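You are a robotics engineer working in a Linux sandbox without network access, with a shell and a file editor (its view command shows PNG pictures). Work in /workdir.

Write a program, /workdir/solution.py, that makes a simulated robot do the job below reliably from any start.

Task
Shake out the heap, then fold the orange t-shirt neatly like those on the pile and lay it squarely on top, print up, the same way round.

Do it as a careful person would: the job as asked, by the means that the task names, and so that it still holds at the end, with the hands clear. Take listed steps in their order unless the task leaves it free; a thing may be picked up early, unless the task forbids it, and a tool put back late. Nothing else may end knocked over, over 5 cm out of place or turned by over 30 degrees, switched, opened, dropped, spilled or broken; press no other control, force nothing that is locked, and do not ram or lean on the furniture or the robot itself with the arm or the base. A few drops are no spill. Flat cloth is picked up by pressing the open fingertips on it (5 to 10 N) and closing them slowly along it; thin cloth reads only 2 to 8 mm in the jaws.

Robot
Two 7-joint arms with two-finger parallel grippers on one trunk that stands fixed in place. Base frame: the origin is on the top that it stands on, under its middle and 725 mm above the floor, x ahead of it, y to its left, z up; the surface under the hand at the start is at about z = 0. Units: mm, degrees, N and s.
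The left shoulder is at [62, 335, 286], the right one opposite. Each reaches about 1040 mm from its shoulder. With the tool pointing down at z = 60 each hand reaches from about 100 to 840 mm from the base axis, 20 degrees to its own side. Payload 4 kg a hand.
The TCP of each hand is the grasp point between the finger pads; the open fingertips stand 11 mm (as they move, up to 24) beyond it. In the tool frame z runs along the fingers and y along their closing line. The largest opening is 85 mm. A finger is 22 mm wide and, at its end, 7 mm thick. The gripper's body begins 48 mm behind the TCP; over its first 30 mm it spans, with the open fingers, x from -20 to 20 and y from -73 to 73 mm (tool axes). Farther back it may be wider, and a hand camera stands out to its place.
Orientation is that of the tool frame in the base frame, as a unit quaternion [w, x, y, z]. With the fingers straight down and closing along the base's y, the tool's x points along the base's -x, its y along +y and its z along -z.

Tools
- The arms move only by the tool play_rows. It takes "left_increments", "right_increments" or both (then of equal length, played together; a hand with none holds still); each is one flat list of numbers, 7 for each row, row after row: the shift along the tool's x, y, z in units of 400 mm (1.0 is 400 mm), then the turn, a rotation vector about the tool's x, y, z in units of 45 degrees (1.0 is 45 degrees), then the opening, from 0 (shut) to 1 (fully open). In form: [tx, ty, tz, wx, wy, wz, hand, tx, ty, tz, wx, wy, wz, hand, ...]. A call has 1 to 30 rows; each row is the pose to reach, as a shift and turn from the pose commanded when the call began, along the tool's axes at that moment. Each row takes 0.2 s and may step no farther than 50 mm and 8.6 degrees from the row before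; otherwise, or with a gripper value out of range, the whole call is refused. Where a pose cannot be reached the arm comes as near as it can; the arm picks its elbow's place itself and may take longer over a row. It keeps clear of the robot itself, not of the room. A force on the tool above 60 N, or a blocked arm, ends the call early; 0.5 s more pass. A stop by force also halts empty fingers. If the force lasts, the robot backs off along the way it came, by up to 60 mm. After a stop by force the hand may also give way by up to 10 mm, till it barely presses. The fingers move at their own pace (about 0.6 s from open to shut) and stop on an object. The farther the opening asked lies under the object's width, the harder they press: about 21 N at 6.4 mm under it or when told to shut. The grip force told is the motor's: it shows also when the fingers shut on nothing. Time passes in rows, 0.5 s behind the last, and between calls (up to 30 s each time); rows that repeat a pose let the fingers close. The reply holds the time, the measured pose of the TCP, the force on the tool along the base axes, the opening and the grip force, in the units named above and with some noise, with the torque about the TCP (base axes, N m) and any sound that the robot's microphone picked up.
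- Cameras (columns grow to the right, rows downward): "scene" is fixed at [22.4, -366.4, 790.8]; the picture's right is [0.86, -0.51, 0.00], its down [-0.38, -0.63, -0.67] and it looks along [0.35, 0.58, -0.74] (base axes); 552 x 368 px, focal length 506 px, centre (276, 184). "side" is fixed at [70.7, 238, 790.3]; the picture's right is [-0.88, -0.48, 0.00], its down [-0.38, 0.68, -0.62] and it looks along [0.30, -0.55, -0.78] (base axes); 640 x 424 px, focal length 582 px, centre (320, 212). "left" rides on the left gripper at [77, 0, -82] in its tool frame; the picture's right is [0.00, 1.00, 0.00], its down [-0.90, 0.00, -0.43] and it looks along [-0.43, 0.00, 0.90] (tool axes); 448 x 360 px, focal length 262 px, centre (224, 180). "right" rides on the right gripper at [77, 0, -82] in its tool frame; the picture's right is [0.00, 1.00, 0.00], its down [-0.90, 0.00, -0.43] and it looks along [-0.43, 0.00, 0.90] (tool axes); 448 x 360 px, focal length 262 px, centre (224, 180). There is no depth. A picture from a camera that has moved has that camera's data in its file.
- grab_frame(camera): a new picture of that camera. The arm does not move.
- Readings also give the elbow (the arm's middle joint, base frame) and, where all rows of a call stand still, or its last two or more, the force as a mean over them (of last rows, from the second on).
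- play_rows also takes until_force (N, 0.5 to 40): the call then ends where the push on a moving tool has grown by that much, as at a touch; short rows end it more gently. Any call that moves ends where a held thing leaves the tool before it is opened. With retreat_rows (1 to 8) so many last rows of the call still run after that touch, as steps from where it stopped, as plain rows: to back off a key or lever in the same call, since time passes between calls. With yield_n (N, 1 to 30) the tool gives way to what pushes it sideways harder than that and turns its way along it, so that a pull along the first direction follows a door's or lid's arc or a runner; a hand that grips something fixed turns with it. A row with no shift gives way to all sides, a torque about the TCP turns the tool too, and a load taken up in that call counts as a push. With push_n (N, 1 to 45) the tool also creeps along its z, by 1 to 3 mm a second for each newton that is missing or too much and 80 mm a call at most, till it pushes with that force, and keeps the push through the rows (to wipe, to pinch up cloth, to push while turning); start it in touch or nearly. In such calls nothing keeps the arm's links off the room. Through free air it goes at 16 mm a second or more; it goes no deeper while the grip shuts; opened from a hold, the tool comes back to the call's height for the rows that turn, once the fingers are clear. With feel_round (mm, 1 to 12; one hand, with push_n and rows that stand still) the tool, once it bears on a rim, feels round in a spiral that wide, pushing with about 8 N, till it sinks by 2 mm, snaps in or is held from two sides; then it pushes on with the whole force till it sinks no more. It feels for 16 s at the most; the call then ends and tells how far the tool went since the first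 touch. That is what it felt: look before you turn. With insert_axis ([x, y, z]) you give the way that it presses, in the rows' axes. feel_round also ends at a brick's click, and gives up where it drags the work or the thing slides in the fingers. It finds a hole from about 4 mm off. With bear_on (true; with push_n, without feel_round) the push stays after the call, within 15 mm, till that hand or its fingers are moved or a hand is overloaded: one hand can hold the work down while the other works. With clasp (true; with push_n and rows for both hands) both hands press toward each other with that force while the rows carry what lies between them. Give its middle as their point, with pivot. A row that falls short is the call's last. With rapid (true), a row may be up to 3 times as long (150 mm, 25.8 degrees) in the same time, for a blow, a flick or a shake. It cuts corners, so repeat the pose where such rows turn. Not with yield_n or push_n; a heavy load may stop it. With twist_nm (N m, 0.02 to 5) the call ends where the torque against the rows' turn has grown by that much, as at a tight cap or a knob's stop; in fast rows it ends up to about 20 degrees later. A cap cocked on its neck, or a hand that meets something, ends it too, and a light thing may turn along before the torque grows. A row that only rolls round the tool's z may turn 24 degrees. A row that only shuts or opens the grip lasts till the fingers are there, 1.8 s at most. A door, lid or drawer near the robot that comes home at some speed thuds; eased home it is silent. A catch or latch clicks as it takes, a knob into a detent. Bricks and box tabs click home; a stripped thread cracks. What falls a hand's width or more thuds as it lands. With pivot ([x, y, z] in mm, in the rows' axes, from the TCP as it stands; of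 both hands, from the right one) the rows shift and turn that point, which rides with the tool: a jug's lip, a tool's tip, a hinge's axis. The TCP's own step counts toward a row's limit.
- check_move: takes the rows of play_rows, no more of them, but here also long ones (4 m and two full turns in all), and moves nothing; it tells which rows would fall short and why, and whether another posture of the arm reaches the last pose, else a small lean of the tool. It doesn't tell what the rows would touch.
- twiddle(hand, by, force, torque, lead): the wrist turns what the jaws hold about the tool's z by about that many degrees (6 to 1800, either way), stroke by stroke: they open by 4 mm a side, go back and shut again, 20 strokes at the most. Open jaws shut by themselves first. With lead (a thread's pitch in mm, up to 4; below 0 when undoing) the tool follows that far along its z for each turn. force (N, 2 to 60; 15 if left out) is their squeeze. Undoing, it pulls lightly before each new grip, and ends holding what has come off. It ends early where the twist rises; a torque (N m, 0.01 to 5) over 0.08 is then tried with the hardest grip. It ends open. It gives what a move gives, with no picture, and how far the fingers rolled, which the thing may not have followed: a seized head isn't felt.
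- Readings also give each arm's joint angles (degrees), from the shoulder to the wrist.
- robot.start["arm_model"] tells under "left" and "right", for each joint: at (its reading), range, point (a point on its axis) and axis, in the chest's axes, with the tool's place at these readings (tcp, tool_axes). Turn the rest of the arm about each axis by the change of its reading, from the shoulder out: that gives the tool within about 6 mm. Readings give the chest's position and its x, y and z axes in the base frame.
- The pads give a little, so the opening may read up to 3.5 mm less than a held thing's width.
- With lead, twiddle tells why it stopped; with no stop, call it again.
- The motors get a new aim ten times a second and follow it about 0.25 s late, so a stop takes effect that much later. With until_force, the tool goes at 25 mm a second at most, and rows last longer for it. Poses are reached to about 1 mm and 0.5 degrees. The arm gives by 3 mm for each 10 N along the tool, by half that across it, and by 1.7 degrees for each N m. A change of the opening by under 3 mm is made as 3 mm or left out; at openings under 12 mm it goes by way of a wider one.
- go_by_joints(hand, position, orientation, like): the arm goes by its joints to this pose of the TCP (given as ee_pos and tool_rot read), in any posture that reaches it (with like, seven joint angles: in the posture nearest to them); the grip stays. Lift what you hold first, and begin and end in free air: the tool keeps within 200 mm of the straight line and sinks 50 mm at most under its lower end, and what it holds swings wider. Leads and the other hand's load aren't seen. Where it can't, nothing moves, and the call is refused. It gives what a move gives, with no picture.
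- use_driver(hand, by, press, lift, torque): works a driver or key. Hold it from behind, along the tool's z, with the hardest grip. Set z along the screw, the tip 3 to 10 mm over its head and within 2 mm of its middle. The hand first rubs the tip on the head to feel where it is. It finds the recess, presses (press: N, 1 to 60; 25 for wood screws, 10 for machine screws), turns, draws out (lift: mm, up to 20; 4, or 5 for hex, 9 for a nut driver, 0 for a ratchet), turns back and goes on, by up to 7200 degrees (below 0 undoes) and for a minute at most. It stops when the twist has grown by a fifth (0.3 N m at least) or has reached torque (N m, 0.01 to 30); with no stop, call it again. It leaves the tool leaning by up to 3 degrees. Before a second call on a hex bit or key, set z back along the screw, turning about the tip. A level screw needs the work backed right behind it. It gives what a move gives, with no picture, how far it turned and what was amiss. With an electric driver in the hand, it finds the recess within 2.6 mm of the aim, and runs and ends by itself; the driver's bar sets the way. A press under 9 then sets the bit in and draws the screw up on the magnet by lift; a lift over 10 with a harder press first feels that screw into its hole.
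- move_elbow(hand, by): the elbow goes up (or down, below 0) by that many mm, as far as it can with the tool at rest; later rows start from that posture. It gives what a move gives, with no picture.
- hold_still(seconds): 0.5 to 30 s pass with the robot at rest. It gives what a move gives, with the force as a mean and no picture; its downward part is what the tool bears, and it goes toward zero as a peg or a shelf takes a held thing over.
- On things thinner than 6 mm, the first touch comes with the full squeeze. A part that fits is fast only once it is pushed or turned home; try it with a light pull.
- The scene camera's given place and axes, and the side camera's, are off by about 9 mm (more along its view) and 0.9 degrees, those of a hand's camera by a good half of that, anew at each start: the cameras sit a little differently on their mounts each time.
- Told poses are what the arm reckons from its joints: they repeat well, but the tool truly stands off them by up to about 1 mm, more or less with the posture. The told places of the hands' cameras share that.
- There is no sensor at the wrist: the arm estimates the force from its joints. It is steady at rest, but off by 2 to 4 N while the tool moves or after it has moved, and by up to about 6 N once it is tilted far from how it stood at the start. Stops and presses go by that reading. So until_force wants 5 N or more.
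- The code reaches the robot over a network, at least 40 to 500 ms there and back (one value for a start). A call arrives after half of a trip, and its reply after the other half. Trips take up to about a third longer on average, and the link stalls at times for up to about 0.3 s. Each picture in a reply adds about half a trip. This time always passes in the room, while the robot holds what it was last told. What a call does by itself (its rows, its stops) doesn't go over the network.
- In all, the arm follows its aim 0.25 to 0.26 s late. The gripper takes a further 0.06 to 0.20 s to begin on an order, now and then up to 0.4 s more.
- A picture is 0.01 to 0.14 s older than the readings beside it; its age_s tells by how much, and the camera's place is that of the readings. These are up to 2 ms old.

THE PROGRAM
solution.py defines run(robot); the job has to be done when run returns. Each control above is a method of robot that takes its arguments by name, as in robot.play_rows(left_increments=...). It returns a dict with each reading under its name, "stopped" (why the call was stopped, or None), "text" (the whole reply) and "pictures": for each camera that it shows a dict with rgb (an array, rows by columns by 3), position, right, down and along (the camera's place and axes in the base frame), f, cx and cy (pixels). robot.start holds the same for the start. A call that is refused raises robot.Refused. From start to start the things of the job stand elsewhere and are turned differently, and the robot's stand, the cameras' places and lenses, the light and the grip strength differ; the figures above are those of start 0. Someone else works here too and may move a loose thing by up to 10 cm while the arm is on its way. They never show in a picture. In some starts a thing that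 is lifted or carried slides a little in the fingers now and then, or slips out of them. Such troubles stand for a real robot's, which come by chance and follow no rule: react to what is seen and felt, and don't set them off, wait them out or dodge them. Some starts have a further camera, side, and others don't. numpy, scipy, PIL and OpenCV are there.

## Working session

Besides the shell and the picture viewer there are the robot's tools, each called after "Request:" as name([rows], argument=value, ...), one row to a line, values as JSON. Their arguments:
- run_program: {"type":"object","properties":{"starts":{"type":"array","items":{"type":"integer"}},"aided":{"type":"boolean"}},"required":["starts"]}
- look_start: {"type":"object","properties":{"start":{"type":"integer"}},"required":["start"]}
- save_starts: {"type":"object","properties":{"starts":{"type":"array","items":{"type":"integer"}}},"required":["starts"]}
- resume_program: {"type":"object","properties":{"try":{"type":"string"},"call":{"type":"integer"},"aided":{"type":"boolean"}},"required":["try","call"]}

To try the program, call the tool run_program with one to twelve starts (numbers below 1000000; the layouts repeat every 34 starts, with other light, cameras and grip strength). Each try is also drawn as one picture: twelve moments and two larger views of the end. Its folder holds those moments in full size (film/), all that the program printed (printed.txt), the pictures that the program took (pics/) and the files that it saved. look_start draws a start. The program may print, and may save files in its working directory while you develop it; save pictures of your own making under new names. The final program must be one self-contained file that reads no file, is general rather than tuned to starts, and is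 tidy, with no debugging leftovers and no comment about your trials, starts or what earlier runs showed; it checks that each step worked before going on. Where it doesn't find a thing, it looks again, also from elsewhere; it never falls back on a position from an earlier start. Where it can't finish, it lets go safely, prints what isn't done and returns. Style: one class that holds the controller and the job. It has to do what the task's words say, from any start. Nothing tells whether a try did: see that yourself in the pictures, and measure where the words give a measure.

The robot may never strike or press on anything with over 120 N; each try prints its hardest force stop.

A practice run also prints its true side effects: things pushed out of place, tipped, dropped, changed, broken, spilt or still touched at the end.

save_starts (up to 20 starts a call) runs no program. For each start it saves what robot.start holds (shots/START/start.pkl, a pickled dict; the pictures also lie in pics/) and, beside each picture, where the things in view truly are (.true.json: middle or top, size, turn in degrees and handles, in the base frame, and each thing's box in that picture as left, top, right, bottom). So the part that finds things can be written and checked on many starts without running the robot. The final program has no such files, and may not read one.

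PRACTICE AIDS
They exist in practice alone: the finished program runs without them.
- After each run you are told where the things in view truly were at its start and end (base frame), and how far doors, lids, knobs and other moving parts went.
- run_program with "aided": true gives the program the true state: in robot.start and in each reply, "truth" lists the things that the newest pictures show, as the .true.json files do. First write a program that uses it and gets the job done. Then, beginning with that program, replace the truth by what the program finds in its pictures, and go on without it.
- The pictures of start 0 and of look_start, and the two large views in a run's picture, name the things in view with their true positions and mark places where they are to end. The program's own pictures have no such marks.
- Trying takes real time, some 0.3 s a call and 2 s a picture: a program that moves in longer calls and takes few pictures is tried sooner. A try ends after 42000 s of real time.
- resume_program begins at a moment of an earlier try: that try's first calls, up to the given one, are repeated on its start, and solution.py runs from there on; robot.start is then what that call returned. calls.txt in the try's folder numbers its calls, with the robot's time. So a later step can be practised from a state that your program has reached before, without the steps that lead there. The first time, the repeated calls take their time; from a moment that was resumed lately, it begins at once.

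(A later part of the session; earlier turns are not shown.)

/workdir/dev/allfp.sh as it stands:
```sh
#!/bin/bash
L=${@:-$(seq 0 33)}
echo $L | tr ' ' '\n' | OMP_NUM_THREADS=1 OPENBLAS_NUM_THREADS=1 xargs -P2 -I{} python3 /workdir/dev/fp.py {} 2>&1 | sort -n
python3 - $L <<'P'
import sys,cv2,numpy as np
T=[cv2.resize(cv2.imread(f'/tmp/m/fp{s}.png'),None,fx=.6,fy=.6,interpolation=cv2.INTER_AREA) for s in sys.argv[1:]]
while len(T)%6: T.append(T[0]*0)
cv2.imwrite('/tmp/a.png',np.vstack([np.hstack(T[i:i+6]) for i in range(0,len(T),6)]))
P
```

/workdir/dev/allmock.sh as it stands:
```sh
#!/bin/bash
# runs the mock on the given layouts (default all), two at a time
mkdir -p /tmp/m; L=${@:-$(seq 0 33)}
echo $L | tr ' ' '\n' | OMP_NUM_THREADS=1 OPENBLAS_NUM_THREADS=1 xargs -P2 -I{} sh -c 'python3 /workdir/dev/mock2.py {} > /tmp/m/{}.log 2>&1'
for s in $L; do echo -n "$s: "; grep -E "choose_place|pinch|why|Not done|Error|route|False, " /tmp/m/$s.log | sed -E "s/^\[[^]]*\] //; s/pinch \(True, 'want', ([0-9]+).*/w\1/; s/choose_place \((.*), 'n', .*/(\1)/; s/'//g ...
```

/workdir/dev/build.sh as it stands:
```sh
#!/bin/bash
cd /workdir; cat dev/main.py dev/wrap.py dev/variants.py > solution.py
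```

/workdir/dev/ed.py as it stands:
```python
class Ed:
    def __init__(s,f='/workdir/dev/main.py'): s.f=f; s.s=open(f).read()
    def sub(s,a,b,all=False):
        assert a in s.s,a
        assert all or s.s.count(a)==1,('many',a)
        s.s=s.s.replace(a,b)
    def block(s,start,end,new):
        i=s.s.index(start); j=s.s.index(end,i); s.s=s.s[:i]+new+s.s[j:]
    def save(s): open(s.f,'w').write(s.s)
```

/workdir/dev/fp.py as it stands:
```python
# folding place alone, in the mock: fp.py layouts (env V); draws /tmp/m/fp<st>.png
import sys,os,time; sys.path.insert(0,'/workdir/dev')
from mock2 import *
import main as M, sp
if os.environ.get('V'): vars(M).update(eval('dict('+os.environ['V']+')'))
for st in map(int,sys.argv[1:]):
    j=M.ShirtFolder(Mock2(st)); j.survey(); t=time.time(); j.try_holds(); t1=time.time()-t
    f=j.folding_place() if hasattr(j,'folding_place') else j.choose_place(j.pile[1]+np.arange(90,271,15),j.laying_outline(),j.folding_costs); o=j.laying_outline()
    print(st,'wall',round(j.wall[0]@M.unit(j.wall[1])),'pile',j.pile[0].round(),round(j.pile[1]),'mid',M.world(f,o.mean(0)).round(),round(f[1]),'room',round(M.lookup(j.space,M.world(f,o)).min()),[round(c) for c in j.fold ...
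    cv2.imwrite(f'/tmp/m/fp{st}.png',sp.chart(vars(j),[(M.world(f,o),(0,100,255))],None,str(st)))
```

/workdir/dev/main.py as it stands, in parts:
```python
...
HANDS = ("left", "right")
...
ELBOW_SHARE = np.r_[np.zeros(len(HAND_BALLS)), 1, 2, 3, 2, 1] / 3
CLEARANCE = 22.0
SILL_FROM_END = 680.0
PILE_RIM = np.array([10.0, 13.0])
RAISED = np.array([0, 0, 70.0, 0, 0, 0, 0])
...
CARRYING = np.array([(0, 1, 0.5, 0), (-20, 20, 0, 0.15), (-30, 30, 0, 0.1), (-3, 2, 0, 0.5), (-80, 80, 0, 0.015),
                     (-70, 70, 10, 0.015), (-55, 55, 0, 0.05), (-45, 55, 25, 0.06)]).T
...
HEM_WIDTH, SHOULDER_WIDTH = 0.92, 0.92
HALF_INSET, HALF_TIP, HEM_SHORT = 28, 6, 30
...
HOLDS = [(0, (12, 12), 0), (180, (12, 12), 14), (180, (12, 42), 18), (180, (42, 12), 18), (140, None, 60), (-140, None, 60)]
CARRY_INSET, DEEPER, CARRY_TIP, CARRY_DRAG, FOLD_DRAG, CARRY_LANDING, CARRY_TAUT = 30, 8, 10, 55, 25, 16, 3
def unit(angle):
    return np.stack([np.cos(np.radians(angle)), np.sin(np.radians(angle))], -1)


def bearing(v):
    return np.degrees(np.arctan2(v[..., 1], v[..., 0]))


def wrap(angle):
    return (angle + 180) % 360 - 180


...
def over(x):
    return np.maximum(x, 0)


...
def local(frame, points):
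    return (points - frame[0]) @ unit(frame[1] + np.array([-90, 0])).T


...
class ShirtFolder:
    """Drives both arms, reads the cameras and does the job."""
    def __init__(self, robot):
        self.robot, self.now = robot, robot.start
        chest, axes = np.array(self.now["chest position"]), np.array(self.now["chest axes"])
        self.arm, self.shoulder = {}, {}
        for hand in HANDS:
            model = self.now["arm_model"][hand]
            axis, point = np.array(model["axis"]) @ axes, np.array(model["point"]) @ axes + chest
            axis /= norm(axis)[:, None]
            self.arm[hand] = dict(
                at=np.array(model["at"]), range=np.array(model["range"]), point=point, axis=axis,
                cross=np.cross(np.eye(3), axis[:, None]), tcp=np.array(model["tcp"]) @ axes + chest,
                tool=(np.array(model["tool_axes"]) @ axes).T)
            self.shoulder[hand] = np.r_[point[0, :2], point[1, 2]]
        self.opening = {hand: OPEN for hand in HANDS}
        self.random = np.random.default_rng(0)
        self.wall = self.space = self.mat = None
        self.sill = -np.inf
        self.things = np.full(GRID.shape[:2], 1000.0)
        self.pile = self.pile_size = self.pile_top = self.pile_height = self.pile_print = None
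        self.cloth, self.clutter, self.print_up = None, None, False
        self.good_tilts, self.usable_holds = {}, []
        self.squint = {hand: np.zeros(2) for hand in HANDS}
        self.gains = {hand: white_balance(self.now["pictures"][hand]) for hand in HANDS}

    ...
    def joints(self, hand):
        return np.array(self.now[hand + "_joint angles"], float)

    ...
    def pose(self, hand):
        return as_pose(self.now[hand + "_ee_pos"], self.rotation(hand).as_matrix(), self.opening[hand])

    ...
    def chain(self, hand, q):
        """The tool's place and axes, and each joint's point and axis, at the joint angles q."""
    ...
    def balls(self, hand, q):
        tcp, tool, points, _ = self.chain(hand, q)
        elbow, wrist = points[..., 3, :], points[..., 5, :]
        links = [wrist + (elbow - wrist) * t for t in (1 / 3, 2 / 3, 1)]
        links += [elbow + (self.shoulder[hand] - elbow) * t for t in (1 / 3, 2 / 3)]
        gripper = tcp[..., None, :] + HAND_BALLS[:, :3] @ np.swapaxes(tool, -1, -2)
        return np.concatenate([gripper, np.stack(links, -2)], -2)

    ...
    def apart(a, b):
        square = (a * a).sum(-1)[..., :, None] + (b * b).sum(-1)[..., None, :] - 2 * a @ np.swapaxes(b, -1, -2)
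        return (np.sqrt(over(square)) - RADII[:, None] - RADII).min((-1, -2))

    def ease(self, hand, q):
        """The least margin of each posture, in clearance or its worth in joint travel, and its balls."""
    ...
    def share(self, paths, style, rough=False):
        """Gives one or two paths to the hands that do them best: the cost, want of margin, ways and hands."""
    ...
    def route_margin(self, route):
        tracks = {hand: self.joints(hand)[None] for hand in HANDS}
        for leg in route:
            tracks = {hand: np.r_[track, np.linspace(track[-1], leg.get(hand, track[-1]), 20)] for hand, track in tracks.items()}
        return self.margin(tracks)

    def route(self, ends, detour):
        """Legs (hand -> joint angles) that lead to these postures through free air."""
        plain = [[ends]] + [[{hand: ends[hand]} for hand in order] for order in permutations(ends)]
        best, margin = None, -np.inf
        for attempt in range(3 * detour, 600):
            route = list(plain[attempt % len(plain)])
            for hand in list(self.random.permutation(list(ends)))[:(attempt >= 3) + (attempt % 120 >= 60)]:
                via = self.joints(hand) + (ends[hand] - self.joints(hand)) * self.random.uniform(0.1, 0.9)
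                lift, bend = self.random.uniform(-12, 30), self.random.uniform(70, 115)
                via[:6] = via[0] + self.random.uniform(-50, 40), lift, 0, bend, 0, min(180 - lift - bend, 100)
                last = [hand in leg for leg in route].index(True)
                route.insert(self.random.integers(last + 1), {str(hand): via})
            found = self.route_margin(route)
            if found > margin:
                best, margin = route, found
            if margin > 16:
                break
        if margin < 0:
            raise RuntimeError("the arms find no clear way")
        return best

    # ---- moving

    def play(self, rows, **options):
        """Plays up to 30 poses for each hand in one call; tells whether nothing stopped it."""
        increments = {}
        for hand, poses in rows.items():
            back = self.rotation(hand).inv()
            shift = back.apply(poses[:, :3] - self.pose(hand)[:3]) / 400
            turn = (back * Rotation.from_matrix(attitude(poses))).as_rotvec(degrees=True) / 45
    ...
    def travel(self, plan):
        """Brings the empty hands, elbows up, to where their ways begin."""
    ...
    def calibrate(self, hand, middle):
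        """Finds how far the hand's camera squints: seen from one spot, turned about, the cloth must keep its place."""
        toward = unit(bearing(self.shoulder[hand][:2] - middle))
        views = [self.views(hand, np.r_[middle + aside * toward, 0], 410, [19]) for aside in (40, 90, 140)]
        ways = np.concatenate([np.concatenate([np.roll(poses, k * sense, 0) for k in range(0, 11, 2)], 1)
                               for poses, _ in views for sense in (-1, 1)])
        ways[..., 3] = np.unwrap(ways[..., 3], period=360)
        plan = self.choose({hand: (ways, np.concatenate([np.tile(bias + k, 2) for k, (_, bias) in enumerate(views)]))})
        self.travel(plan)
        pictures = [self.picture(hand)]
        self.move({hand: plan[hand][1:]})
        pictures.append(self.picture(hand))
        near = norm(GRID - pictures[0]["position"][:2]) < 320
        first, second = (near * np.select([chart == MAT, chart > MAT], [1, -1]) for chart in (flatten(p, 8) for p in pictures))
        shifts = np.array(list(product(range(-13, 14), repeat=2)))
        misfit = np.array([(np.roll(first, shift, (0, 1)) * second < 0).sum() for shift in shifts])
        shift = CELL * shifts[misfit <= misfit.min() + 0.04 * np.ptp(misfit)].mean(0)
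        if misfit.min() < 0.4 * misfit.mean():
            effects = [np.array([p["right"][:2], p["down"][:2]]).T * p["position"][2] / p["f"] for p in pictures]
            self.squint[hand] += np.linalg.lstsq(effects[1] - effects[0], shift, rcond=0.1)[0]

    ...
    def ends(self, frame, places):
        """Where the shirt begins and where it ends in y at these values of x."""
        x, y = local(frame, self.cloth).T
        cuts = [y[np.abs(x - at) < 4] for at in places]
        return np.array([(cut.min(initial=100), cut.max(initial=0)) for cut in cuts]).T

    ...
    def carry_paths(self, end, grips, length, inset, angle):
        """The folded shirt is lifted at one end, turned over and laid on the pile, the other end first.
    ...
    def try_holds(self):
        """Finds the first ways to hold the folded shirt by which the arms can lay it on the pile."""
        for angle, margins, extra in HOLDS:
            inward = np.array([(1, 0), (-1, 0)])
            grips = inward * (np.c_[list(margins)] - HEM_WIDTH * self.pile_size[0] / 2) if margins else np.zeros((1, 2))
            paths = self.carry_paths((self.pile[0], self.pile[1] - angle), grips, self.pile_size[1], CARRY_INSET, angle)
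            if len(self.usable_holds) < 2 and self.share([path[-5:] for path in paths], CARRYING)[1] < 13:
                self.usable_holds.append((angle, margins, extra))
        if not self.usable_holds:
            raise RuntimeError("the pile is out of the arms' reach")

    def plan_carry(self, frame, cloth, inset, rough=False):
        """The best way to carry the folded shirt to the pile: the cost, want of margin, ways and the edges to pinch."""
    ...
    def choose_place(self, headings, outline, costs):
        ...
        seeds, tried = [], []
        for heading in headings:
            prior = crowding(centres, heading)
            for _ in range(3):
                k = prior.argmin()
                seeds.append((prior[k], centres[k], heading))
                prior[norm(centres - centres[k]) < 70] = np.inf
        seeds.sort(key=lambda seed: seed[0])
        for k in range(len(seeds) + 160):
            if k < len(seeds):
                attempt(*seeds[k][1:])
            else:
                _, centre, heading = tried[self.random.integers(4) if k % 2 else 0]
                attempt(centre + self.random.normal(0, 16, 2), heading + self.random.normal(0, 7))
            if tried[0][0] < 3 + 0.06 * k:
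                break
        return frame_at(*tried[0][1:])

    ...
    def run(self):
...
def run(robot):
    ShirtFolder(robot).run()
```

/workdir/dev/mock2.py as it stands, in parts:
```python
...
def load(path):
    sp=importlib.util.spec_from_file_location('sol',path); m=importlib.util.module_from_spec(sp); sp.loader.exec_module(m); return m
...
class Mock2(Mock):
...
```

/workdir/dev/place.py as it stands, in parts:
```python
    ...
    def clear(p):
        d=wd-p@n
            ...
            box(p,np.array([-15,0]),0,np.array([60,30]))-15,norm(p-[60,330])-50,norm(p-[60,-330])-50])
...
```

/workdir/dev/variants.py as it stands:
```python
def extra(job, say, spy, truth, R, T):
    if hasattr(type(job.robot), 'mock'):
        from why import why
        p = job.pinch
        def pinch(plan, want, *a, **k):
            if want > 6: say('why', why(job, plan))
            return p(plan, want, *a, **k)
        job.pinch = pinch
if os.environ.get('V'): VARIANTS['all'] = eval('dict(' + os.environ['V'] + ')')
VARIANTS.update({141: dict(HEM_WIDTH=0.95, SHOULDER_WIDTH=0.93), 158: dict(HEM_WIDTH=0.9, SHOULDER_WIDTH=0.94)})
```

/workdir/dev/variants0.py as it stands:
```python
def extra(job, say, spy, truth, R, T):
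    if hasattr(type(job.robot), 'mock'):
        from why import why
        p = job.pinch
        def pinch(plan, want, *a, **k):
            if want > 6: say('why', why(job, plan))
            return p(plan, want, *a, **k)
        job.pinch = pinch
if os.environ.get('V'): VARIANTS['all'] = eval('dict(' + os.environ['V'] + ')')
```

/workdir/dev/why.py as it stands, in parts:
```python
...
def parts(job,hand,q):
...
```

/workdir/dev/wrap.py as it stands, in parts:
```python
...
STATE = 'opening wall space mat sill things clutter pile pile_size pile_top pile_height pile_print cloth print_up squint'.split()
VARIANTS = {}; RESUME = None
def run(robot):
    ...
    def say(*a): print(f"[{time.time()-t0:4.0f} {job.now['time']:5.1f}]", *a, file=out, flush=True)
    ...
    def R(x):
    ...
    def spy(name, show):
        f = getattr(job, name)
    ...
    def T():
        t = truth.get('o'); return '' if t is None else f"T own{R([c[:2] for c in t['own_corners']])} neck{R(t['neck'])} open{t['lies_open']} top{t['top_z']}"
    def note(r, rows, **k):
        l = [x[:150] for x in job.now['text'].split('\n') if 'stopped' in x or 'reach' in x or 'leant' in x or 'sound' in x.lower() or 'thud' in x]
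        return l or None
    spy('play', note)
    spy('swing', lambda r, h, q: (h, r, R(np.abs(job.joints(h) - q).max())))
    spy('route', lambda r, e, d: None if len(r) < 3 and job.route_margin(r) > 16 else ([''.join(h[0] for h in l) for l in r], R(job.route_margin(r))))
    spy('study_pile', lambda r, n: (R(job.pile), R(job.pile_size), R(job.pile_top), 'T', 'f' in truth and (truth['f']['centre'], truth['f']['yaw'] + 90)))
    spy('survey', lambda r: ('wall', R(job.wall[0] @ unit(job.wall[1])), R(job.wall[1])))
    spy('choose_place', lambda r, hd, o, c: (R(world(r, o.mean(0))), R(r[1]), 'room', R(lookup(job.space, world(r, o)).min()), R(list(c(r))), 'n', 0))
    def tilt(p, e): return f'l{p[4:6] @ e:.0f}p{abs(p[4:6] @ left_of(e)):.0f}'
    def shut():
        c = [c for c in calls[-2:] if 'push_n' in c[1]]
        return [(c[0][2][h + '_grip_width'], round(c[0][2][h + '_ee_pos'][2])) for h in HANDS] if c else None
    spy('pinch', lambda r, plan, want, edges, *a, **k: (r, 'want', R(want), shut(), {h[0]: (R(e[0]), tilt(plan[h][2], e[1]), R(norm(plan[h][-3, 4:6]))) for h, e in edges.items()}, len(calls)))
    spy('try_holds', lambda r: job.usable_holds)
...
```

```bash
cd /workdir; for d in runs/016_*; do echo -n "${d##*_start} $(tail -1 $d/log.txt | cut -c1-13); "; done; echo; RES=2.2 SKIP=1 N=8 python3 dev/stages.py /tmp/s.jpg 016 157 159 137; grep -h "pinch\|play" runs/016_start159/log.txt | cut -c1-260
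```

```text
136 [4809 349.4] ; 137 [4760 379.8] ; 138 [1978 164.5] ; 139 [ 110  37.2] ; 141 [4505 370.5] ; 143 [4668 392.1] ; 151 [4090 332.9] ; 157 [11502 825.9]; 158 [4406 374.0] ; 159 [6811 558.0] ; 161 [ 150  47.0] ; 168 [5154 362.4] ; 
[ 190  65.1] play ["stopped in row 19 (right hand): the force on the tool changed by as much as was asked; the commanded pose now lies on the row's line, as far along as "]
[1013 150.9] pinch (False, 'want', 1, None, {'l': ([91, -141], 'l-0p0', 35), 'r': ([274, -302], 'l-22p2', 37)}, 28)
[1774 204.1] pinch (True, 'want', 7, [(7.1, 28), (4.4, 27)], {'l': ([87, -143], 'l-12p2', 46), 'r': ([276, -288], 'l-13p1', 37)}, 35)
[2158 214.1] play ["stopped in row 11 (right hand): the force on the tool changed by as much as was asked; the commanded pose now lies on the row's line, as far along as "]
[2447 222.2] play ["right hand out of reach, approached as far as the arm can: row 18 (row 18: the arm would meet the robot's body; short by 10.0 mm and 1.0 degrees)"]
[4109 306.2] play ['right hand out of reach, approached as far as the arm can: row 8 (row 8: joint 4 at its end (1 is at the shoulder); short by 1.0 mm and 0.0 degrees)']
[4109 306.2] pinch (True, 'want', 14, [(2.7, 28), (4.4, 28)], {'r': ([313, -317], 'l-1p16', 24), 'l': ([336, -44], 'l-2p20', 25)}, 59)
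[4402 317.9] play ['left hand out of reach, approached as far as the arm can: row 15 (row 15: the arm would meet the other arm; short by 13.0 mm and 0.0 degrees)']
[4923 355.2] pinch (True, 'want', 6, [(2.7, 27), (3.6, 26)], {'l': ([367, 14], 'l-1p35', 21), 'r': ([337, -291], 'l-3p0', 19)}, 72)
[5583 409.6] pinch (True, 'want', 0, [(2.7, 27), (2.1, 26)], {'l': ([73, 131], 'l-1p11', 20), 'r': ([-113, -126], 'l-3p1', 36)}, 85)
[5938 465.5] pinch (True, 'want', 8, [(3.1, 29), (2.7, 27)], {'l': ([306, 73], 'l-5p8', 11), 'r': ([170, 127], 'l-4p13', 21)}, 100)
[6365 534.6] pinch (True, 'want', 0, [(85.3, 360), (4.4, 30)], {'r': ([154, -76], 'l-10p0', 26)}, 119)
```

View /tmp/s.jpg

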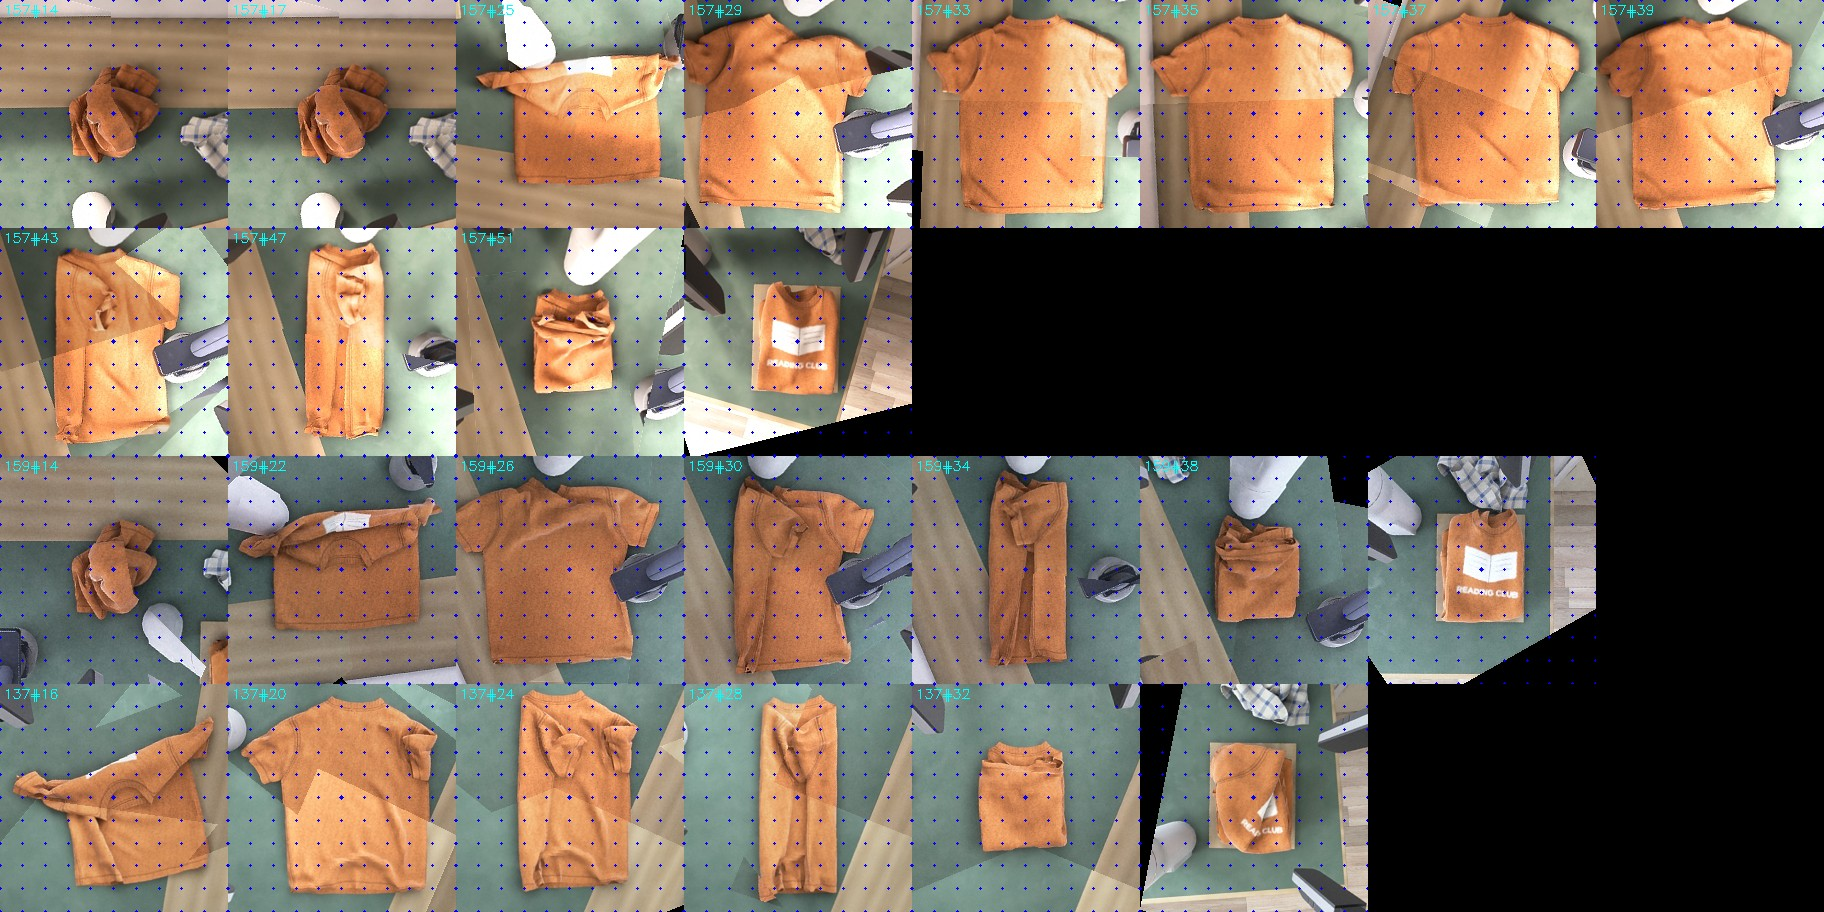

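```bash
cd /workdir; python3 - <<'E'
import sys; sys.path.insert(0,'dev')
from ed import Ed
e=Ed('dev/main.py')
e.block('''        """Finds the first ways to hold''','''        if not self.usable_holds:''','''        """Finds the ways to hold the folded shirt by which the arms can bring it to the pile."""
        start = self.cloth.mean(0) - over(local(self.wall, self.cloth.mean(0))[1] + 250) * unit(self.wall[1])
        for angle, margins, extra in HOLDS:
            inward = np.array([(1, 0), (-1, 0)])
            grips = inward * (np.c_[list(margins)] - HEM_WIDTH * self.pile_size[0] / 2) if margins else np.zeros((1, 2))
            end = (start - 0.7 * self.pile_size[1] * unit(self.pile[1] - angle), self.pile[1] - angle)
            paths = self.carry_paths(end, grips, self.pile_size[1], CARRY_INSET, angle)
            if len(self.usable_holds) < 2 and self.share([path[3:] for path in paths], CARRYING)[1] < 15:
                self.usable_holds.append((angle, margins, extra))
''')
e.save()
E
cp dev/variants0.py dev/variants.py; cat >> dev/variants.py <<'E'
def lean40():
    c = CARRYING.copy(); c[2, 7] = 42; c[3, 7] = 0.1; return c
VARIANTS.update({195: dict(HEM_SHORT=22, DEEPER=4), 170: dict(FOLD_DRAG=45), 182: dict(CARRYING=lean40()), 202: dict(FOLD_DRAG=10, HEM_SHORT=22), 181: dict(CARRYING=lean40(), HEM_SHORT=38, DEEPER=12),
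    183: dict(HOLDS=[(0, None, 0)]), 174: dict(HOLDS=[(40, None, 0), (-40, None, 0)]), 176: dict(HOLDS=[(0, None, 0)], FOLD_DRAG=50)})
E
dev/build.sh; timeout 570 dev/allmock.sh 1 3 13 4 15 2 | cut -c1-300; grep -h "try_holds\|plan_carry\|feel_pile" /tmp/m/{1,3,13,4,15,2}.log | cut -c1-170
```

```text
1: ([310,-120],581,room,65,[4,0,0,0,0]) ([400,-45],135,room,72,[1,1]) w0 R[r,l,l],17 w0 w0 w0 w0 w1 R[l,l,r],16 [  76 290.8]
3: ([344,-45],627,room,87,[47,0,2,2,0]) ([400,-45],180,room,125,[0,2]) w0 w0 w0 R[l,r,r],22 R[r,r,l],18 w0 R[l,r,l],27 w0 why l:sill6@1/15=14 l:baser9@14/15=14 l:things2@12/15=14 l:stretch0@8/15=14 l:wrist0@6/15=16 l:miss7 r:baser5@10/15=20 r:joint0@14/15=-33 r:miss66 r:jump60 apart@3.0=7 pinch (Fal
13: ([400,-45],629,room,115,[0,1,0,7,1]) ([400,-45],150,room,113,[0,2]) w0 R[l,r,l],29 w0 w0 w0 w0 w0 R[r,l,l],19 [  29 298.8]
4: ([383,-146],256,room,57,[2,1,0,0,0]) ([400,-45],135,room,88,[0,0]) w1 w0 w0 w0 w0 w0 [  54 267.4]
15: ([340,-45],229,room,76,[0,0,0,2,0]) ([400,-45],120,room,95,[0,0]) w0 w0 w0 w0 why apart@4.0=13 w9 w0 [  42 297.8]
2: ([287,-14],300,room,30,[0,0,0,0,1]) ([295,-15],165,room,51,[0,0]) w0 why apart@3.5=16 w7 R[l,r,lr],22 w0 w0 Not done: the shirt isnt neatly on the pile,because the arms find no clear way [  98 220.5]
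[   1  40.5] feel_pile (53, 0)
[   9  40.5] try_holds [(180, (12, 12), 14), (180, (12, 42), 18)]
[  75 256.8] plan_carry (5, [(180, (12, 12), 10), (180, (12, 42), 0), (180, (12, 12), 15), (180, (12, 42), 1)], 'size', [198, 233])
[   1  38.7] feel_pile (46, 0)
[  17  38.7] try_holds [(180, (12, 42), 18), (180, (42, 12), 18)]
[ 344 251.6] plan_carry (19, [(180, (12, 42), 19), (180, (42, 12), 19), (180, (12, 42), 10), (180, (42, 12), 16)], 'size', [198, 234])
[ 368 283.1] plan_carry (17, [(180, (12, 42), 10), (180, (42, 12), 16), (180, (12, 42), 9), (180, (42, 12), 14)], 'size', [199, 237])
[ 390 308.6] plan_carry (20, [(180, (12, 42), 9), (180, (42, 12), 14), (180, (12, 42), 11), (180, (42, 12), 14)], 'size', [199, 237])
[   1  36.9] feel_pile (53, 0)
[   5  36.9] try_holds [(180, (12, 12), 14), (180, (12, 42), 18)]
[  29 256.0] plan_carry (0, [(180, (12, 12), 0), (180, (12, 12), 0), (180, (12, 12), 0), (180, (12, 12), 0)], 'size', [198, 236])
[   1  43.2] feel_pile (53, 0)
[   3  43.2] try_holds [(0, (12, 12), 0), (180, (12, 12), 14)]
[  54 240.6] plan_carry (0, [(0, (12, 12), 6), (0, (12, 12), 2), (0, (12, 12), 2), (0, (12, 12), 0)], 'size', [199, 236])
[   1  40.3] feel_pile (53, 0)
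[   9  40.3] try_holds [(180, (12, 12), 14), (180, (12, 42), 18)]
[  42 263.1] plan_carry (0, [(180, (12, 12), 0), (180, (12, 12), 0), (180, (12, 12), 0), (180, (12, 12), 0)], 'size', [197, 236])
[   1  40.3] feel_pile (54, 0)
[   5  40.3] try_holds [(0, (12, 12), 0), (180, (12, 12), 14)]
```

```bash
cd /workdir; tail -12 /tmp/m/2.log | cut -c1-200; echo; tail -22 /tmp/m/3.log | grep -v swing | cut -c1-230; cat > /tmp/r.py <<'E'
import sys,os,time; sys.path.insert(0,'/workdir/dev')
from mock2 import *
import main as M
from why import why,parts
np.set_printoptions(precision=0,suppress=True,linewidth=160)
j=M.ShirtFolder(Mock2(2)); r0=j.route
def route(ends,d):
    try: return r0(ends,d)
    except RuntimeError:
        for h in M.HANDS: print(h,j.joints(h),j.pose(h)[:6],'->',ends[h],j.chain(h,ends[h])[0],j.ease(h,j.joints(h))[0],j.ease(h,ends[h])[0])
        pickle.dump((j.now,ends,{k:v for k,v in vars(j).items() if k!='robot'}),open('/tmp/stuck.pkl','wb')); raise
j.route=route; j.run()
E
OMP_NUM_THREADS=1 python3 /tmp/r.py
```

```text
[  94 184.8] see_shirt #24 c0 area 114 print False 
[  94 184.8] fold_side True
[  95 195.8] swing ('left', True, 0)
[  95 198.8] swing ('right', True, 0)
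[  96 204.1] pinch (True, 'want', 0, None, {'l': ([24, 115], 'l-3p7', 18), 'r': ([120, -178], 'l-3p23', 30)}, 0)
[  96 217.5] swing ('left', True, 0)
[  96 220.5] swing ('right', True, 0)
[  96 220.5] see_shirt #28 c0 area 82 print False 
[  96 220.5] fold_side True
[  96 220.5] align [[[153, 214], 300.4], 431]
Not done: the shirt isn't neatly on the pile, because the arms find no clear way
[  98 220.5] end  None

[ 345 283.1] study_pile ([[110, -512], 358], [193, 233], 47, 'T', False)
[ 368 283.1] plan_carry (17, [(180, (12, 42), 10), (180, (42, 12), 16), (180, (12, 42), 9), (180, (42, 12), 14)], 'size', [199, 237])
[ 368 283.1] why l:sill6@1/15=13 l:baser9@14/15=15 l:things2@12/15=14 l:stretch0@8/15=13 l:wrist0@6/15=15 l:miss7 r:joint3@9/15=19 r:miss61 r:jump60 apart@3.0=9
[ 369 295.0] edge_is_there left NO
[ 369 296.5] pinch (False, 'want', 9, None, {'l': ([430, 22], 'l-13p30', 61), 'r': ([294, 28], 'l-8p9', 35)}, 0)
[ 369 301.3] see_shirt #42 c0 area 44 print False 
[ 369 308.6] study_pile ([[110, -512], 358], [192, 233], 48, 'T', False)
[ 390 308.6] plan_carry (20, [(180, (12, 42), 9), (180, (42, 12), 14), (180, (12, 42), 11), (180, (42, 12), 14)], 'size', [199, 237])
[ 390 308.6] why l:sill6@1/15=13 l:baser9@14/15=18 l:things2@12/15=16 l:stretch0@8/15=11 l:wrist0@6/15=16 l:miss7 r:baser5@10/15=19 r:joint3@9/15=16 r:miss58 r:jump60 apart@3.0=9
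[ 391 320.8] pinch (True, 'want', 11, None, {'l': ([430, 22], 'l-13p30', 59), 'r': ([294, 28], 'l-8p9', 34)}, 0)
[ 391 332.5] route (['l', 'l', 'r'], 22)
[ 391 345.3] end  None
```

```bash
cd /workdir; python3 - <<'E'
import sys; sys.path.insert(0,'dev')
from ed import Ed
w=Ed('dev/wrap.py')
w.sub("    spy('study_pile'","""    route = job.route
    def guarded(ends, d):
        try: return route(ends, d)
        except RuntimeError:
            say('STUCK', [(h, R(job.joints(h)), R(q), R(job.ease(h, job.joints(h))[0]), R(job.ease(h, q)[0])) for h, q in ends.items()])
            pickle.dump(({k: v for k, v in job.now.items() if k != 'pictures'}, ends, job.arm, {k: v for k, v in vars(job).items() if k in STATE}), open(f'stuck{st}.pkl', 'wb')); raise
    job.route = guarded
    spy('study_pile'""")
w.save()
E
dev/build.sh; timeout 300 dev/allmock.sh 2 >/dev/null; grep STUCK /tmp/m/2.log
```

```text
[  88 220.5] STUCK [('left', [25, 6, 0, 93, -13, 97, 140], [127, 23, 0, 131, 22, 59, -156], 61, 25), ('right', [75, 6, 0, 92, 14, 96, -135], [79, 47, 0, 65, 9, 67, -64], 85, 34)]
```

```bash
cd /workdir; cat > /tmp/r.py <<'E'
import sys,os,time,types; sys.path.insert(0,'/workdir/dev')
from mock2 import *
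import main as M
from why import why,parts
np.set_printoptions(precision=0,suppress=True,linewidth=160)
j=M.ShirtFolder(Mock2(2)); j.now,ends,j.arm,S=pickle.load(open('/tmp/m/stuck2.pkl','rb')); vars(j).update(S)
print({h:j.chain(h,q)[0] for h,q in ends.items()},j.apart(*[j.balls(h,ends[h]) for h in M.HANDS]))
for h in M.HANDS:
    q=np.linspace(j.joints(h),ends[h],20); print(h,j.ease(h,q)[0],j.balls(h,q)[:,0,2])
    for k,v in parts(j,h,q).items():
        if v.min()<15: print(k,np.unravel_index(v.argmin(),v.shape),v.min())
rm=j.route_margin; L=[]
def g(r): L.append((rm(r),r)); return L[-1][0]
j.route_margin=g; t=time.time()
try: print(j.route(ends,False))
except Exception as e: print(e)
print(time.time()-t,len(L),sorted([round(x[0]) for x in L])[-5:])
E
OMP_NUM_THREADS=1 python3 /tmp/r.py
```

```text
{'left': array([ 46., 153., 138.]), 'right': array([220., 252., 150.])} 51.209209000018404
left [ 61.  89.  97. 105. 103. 101.  99.  97.  95.  93.  91.  88.  75.  60.  25.  -7. -29. -26.  -4.  25.] [378. 361. 344. 328. 312. 297. 282. 268. 255. 242. 230. 218. 208. 197. 188. 179. 170. 162. 155. 148.]
mast (np.int64(16), np.int64(10)) -28.594238552172904
right [ 85.  91.  97. 103. 104. 102. 101.  99.  98.  96.  95.  93.  92.  90.  78.  66.  55.  46.  39.  34.] [378. 371. 363. 355. 346. 337. 328. 317. 307. 296. 284. 272. 260. 247. 234. 220. 206. 192. 177. 162.]
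[{'right': array([  62.,  -12.,    0.,   83.,    0.,  100., -124.])}, {'left': array([133.,  -5.,   0., 108.,   0.,  76., -84.])}, {'left': array([ 127.,   23.,    0.,  131.,   22.,   59., -156.]), 'right': array([ 79.,  47.,  -0.,  65.,   9.,  67., -64.])}]
0.795539379119873 600 [-20, -15, -13, -11, 1]
```

```bash
cd /workdir; python3 - <<'E'
import sys; sys.path.insert(0,'dev')
from ed import Ed
e=Ed('dev/main.py')
e.block('''    def route(self, ends, detour):''','''    # ---- moving''','''    def with_stop(self, route, hand, end):
        """The route with a random stop for this arm, drawn in and raised, before it goes to its end."""
        via = self.joints(hand) + (end - self.joints(hand)) * self.random.uniform(0.1, 0.9)
        lift, bend = self.random.uniform(-15, 30), self.random.uniform(70, 125)
        via[:6] = via[0] + self.random.uniform(-50, 40), lift, 0, bend, 0, min(180 - lift - bend, 100)
        k = self.random.integers([leg.get(hand) is end for leg in route].index(True) + 1)
        return route[:k] + [{hand: via}] + route[k:]

    def route(self, ends, detour):
        """Legs (hand -> joint angles) that lead to these postures through free air."""
        plain = [[ends]] + [[{hand: ends[hand]} for hand in order] for order in permutations(ends)]
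        best, margin = None, -np.inf
        for attempt in range(3 * detour, 1500):
            if attempt > 240 and attempt % 4:
                route = [{hand: q if q is ends[hand] else self.random.normal(q, (7, 6, 0, 7, 6, 7, 20))
                          for hand, q in leg.items()} for leg in best]
            else:
                route = best if attempt > 480 and len(best) < 5 else plain[attempt % len(plain)]
                for k in self.random.permutation(len(ends))[:(attempt >= 3) + (attempt % 120 >= 60)]:
                    route = self.with_stop(route, *list(ends.items())[k])
            found = self.route_margin(route)
            if found > margin:
                best, margin = route, found
            if margin > 16:
                break
        if margin < 3:
            raise RuntimeError("the arms find no clear way")
        return best

''')
e.sub('''        self.travel(plan)
        arrived =''','''        try:
            self.travel(plan)
        except RuntimeError:
            self.good_tilts.clear()
            return False
        arrived =''')
e.sub('''            self.shoulder[hand] = np.r_[point[0, :2], point[1, 2]]
''','''            self.arm[hand]["range"][0, 1] = BEHIND_TRUNK
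            self.shoulder[hand] = np.r_[point[0, :2], point[1, 2]]
''')
e.sub('''CLEARANCE = 22.0
''','''CLEARANCE = 22.0
BEHIND_TRUNK = 122.0
''')
e.sub('''        start = self.cloth.mean(0) - over(local(self.wall, self.cloth.mean(0))[1] + 250) * unit(self.wall[1])
''','')
e.sub('''            end = (start - 0.7 * self.pile_size[1] * unit(self.pile[1] - angle), self.pile[1] - angle)
            paths = self.carry_paths(end, grips, self.pile_size[1], CARRY_INSET, angle)
            if len(self.usable_holds) < 2 and self.share([path[3:] for path in paths], CARRYING)[1] < 15:
                self.usable_holds.append((angle, margins, extra))
''','''            paths = self.carry_paths((self.pile[0], self.pile[1] - angle), grips, self.pile_size[1], CARRY_INSET, angle)
            if len(self.usable_holds) < 2:
                _, want, plan, _ = self.share([path[-5:] for path in paths], CARRYING)
                crossed = wrap(np.diff([bearing(plan[hand][-3, :2] - [0, 300]) for hand in HANDS])[0]) > 0
                if want < 12:
                    self.usable_holds.append((angle, margins, extra))
''')
e.sub('''                _, want, plan, _ = self.share([path[-5:] for path in paths], CARRYING)
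                crossed = wrap(np.diff([bearing(plan[hand][-3, :2] - [0, 300]) for hand in HANDS])[0]) > 0
                if want < 12:
                    self.usable_holds.append((angle, margins, extra))
''','''                if self.share([path[-5:] for path in paths], CARRYING)[1] < 12:
                    self.usable_holds.append((angle, margins, extra))
''')
e.save()
E
OMP_NUM_THREADS=1 python3 /tmp/r.py | tail -2; cat >> dev/variants.py <<'E'
VARIANTS.update({173: dict(HOLDS=[(140, None, 0), (-140, None, 0)])})
E
dev/build.sh; timeout 540 dev/allmock.sh 0 2 32 25 8 15 171 173 183 174| cut -c1-300
```

```text
[{'right': array([  64.,  -21.,    0.,   85.,    2.,   97., -101.])}, {'left': array([135., -12.,   0., 118.,   4.,  75., -86.])}, {'left': array([ 127.,   23.,    0.,  131.,   22.,   59., -156.]), 'right': array([ 79.,  47.,  -0.,  65.,   9.,  67., -64.])}]
0.34415507316589355 252 [7, 11, 12, 16, 22]
0: ([235,-5],175,room,5,[14,0,7,0,0]) ([355,15],225,room,47,[0,1]) w0 w0 w0 R[r,l,r],22 w0 w0 w0 [ 112 267.2]
2: ([235,-40],163,room,-8,[15,0,0,0,0]) ([295,-15],165,room,51,[0,0]) w0 w0 R[r,l,r],16 w0 w0 w0 w0 R[l,l,r],51 [ 107 263.1]
32: ([213,-2],175,room,-19,[15,0,0,0,0]) ([265,30],165,room,49,[0,0]) w0 w0 w0 R[r,r,l],22 R[r,l,r],22 w0 w0 w0 [ 111 297.2]
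25: ([252,-42],159,room,23,[14,0,0,0,0]) ([385,-30],225,room,55,[0,0]) w0 w0 R[r,l,r],22 w0 w0 w0 w0 [ 128 273.9]
8: ([245,-156],238,room,12,[14,0,12,0,2]) ([355,-90],150,room,56,[0,2]) w0 w0 w0 w0 w0 w0 [ 155 268.4]
15: ([370,-45],244,room,80,[2,0,0,9,0]) ([400,-45],135,room,100,[0,2]) w0 R[l,r,l],29 w0 w0 w0 w0 w3 R[l,l,r],17 [  28 295.2]
171: ([305,-5],589,room,38,[1,0,0,0,0]) ([400,-45],120,room,80,[1,0]) w0 R[l,r,l],29 w0 w0 w0 why apart@2.0=5 w17 w2 R[r,l,l],22 [  73 295.8]
173: ([325,-45],598,room,59,[0,2,0,0,0]) ([400,-45],150,room,72,[0,0]) w0 w0 w0 w0 R[l,r,l],22 w0 w0 [  31 285.1]
183: ([400,30],464,room,98,[0,2,0,0,1]) ([400,-45],105,room,110,[0,0]) w0 R[l,r,l],23 w0 w0 R[r,r,l],19 w0 w0 w0 [  27 275.1]
174: ([340,-105],210,room,76,[0,0,0,0,2]) ([400,-45],150,room,99,[0,0]) w0 w0 w0 w0 w0 w0 [  27 279.8]
```

```bash
cd /workdir; python3 - <<'E'
import sys; sys.path.insert(0,'dev')
from ed import Ed
e=Ed('dev/main.py')
e.sub('''            self.arm[hand]["range"][0, 1] = BEHIND_TRUNK
''','')
e.sub('''BEHIND_TRUNK = 122.0
''','')
e.sub('''            if len(self.usable_holds) < 2:
                if self.share([path[-5:] for path in paths], CARRYING)[1] < 12:
                    self.usable_holds.append((angle, margins, extra))
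''','''            if len(self.usable_holds) < 2 and self.share([path[-5:] for path in paths], CARRYING)[1] < 12:
                self.usable_holds.append((angle, margins, extra))
''')
e.save()
E
dev/build.sh; timeout 540 dev/allmock.sh 170 172 202 195 | cut -c1-300;  cp dev/main.py dev/main_017.py; tail -5 dev/variants.py
```

```text
170: ([277,-30],297,room,25,[0,0,1,0,2]) ([355,15],225,room,47,[0,0]) w0 w0 R[r,l,r],22 R[r,r,l],22 w0 w0 R[r,l,r],22 R[l,l,r],16 w0 R[l,r,r],23 pinch (False,want,1,None,{l: ([279,-199],l-9p2,26),r: ([419,-128],l-10p2,23)},0) R[r,l,r],25 w1 [ 130 328.6]
172: ([233,-36],178,room,-5,[14,0,0,0,1]) ([295,-15],165,room,51,[0,0]) w0 R[r,l,r,l],22 w0 R[r,l,r],23 w0 w0 w0 w0 [ 122 304.7]
202: ([218,5],175,room,-15,[14,0,1,0,2]) ([235,0],180,room,52,[0,0]) w0 w0 w0 R[r,r,l],20 w0 w0 w0 [ 135 301.6]
195: ([250,-46],162,room,21,[14,0,0,0,0]) ([385,-30],225,room,55,[0,1]) w0 w0 R[r,l,r],22 w0 w0 w0 w0 [ 134 278.9]
def lean40():
    c = CARRYING.copy(); c[2, 7] = 42; c[3, 7] = 0.1; return c
VARIANTS.update({195: dict(HEM_SHORT=22, DEEPER=4), 170: dict(FOLD_DRAG=45), 182: dict(CARRYING=lean40()), 202: dict(FOLD_DRAG=10, HEM_SHORT=22), 181: dict(CARRYING=lean40(), HEM_SHORT=38, DEEPER=12),
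    183: dict(HOLDS=[(0, None, 0)]), 174: dict(HOLDS=[(40, None, 0), (-40, None, 0)]), 176: dict(HOLDS=[(0, None, 0)], FOLD_DRAG=50)})
VARIANTS.update({173: dict(HOLDS=[(140, None, 0), (-140, None, 0)])})
```

```bash
cd /workdir; python3 - <<'E'
import sys; sys.path.insert(0,'dev')
from ed import Ed
e=Ed('dev/main.py')
e.block('''        for k in range(len(seeds) + 160):''','''            if tried[0][0] < 3''','''        for k in range(len(seeds) + 240):
            if k < len(seeds):
                attempt(*seeds[k][1:])
            else:
                hopeful = [seed for seed in seeds if seed[0] < tried[0][0] - 5]
                pool = (hopeful or tried[:4], tried[:4], hopeful or tried[:1], tried[:1])[k % 4]
                _, centre, heading = pool[self.random.integers(len(pool))]
                attempt(centre + self.random.normal(0, 14, 2), heading + self.random.normal(0, 6))
''')
e.sub("tried[0][0] < 3 + 0.06 * k","tried[0][0] < 3 + 0.05 * k")
e.save()
E
timeout 570 dev/allfp.sh 2 32 25 8 0 7 | cut -c1-100
```

```text
0 wall 505 pile [ 352. -416.] 61 mid [286. -25.] 297 room 28 [0, 1, 0, 1, 2] 3 70 s [(0, (12, 12)), 
2 wall 509 pile [ 346. -417.] 48 mid [305. -20.] 301 room 34 [0, 0, 0, 3, 2] 2 84 s [(0, (12, 12)), 
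7 wall 759 pile [ 222. -158.] 3 mid [391. 376.] 99 room 56 [20, 1, 0, 0, 0] 5 175 s [(0, (12, 12)), 
8 wall 458 pile [ 379. -514.] 57 mid [ 238. -148.] 239 room 15 [14, 0, 0, 2, 1] 1 185 s [(0, (12, 12
25 wall 506 pile [ 323. -459.] 67 mid [253. -18.] 166 room 21 [14, 0, 0, 10, 0] 2 164 s [(0, (12, 12
32 wall 506 pile [ 357. -380.] 49 mid [271. -25.] 297 room 8 [0, 0, 1, 1, 0] 3 126 s [(0, (12, 12)),
```

```bash
cd /workdir; sed -i 's/{195: dict(HEM_SHORT=22/{185: dict(HEM_SHORT=22/' dev/variants.py; dev/build.sh; cp dev/main.py dev/main_017.py; timeout 200 dev/allmock.sh 182 185 | cut -c1-200
```

```text
182: ([340,-75],223,room,45,[0,0,0,1,0]) ([400,-45],135,room,46,[0,0]) w0 w0 w0 w0 w0 pinch (False,want,0,None,{l: ([174,-121],l-10p12,43),r: ([283,-236],l-10p28,42)},0) pinch (False,want,1,None,{l: (
185: ([370,-45],244,room,80,[2,1,0,0,0]) ([400,-45],135,room,100,[0,0]) w0 R[l,r,l],29 w0 w0 w0 R[l,r,lr],18 w0 w3 [  44 287.6]
```

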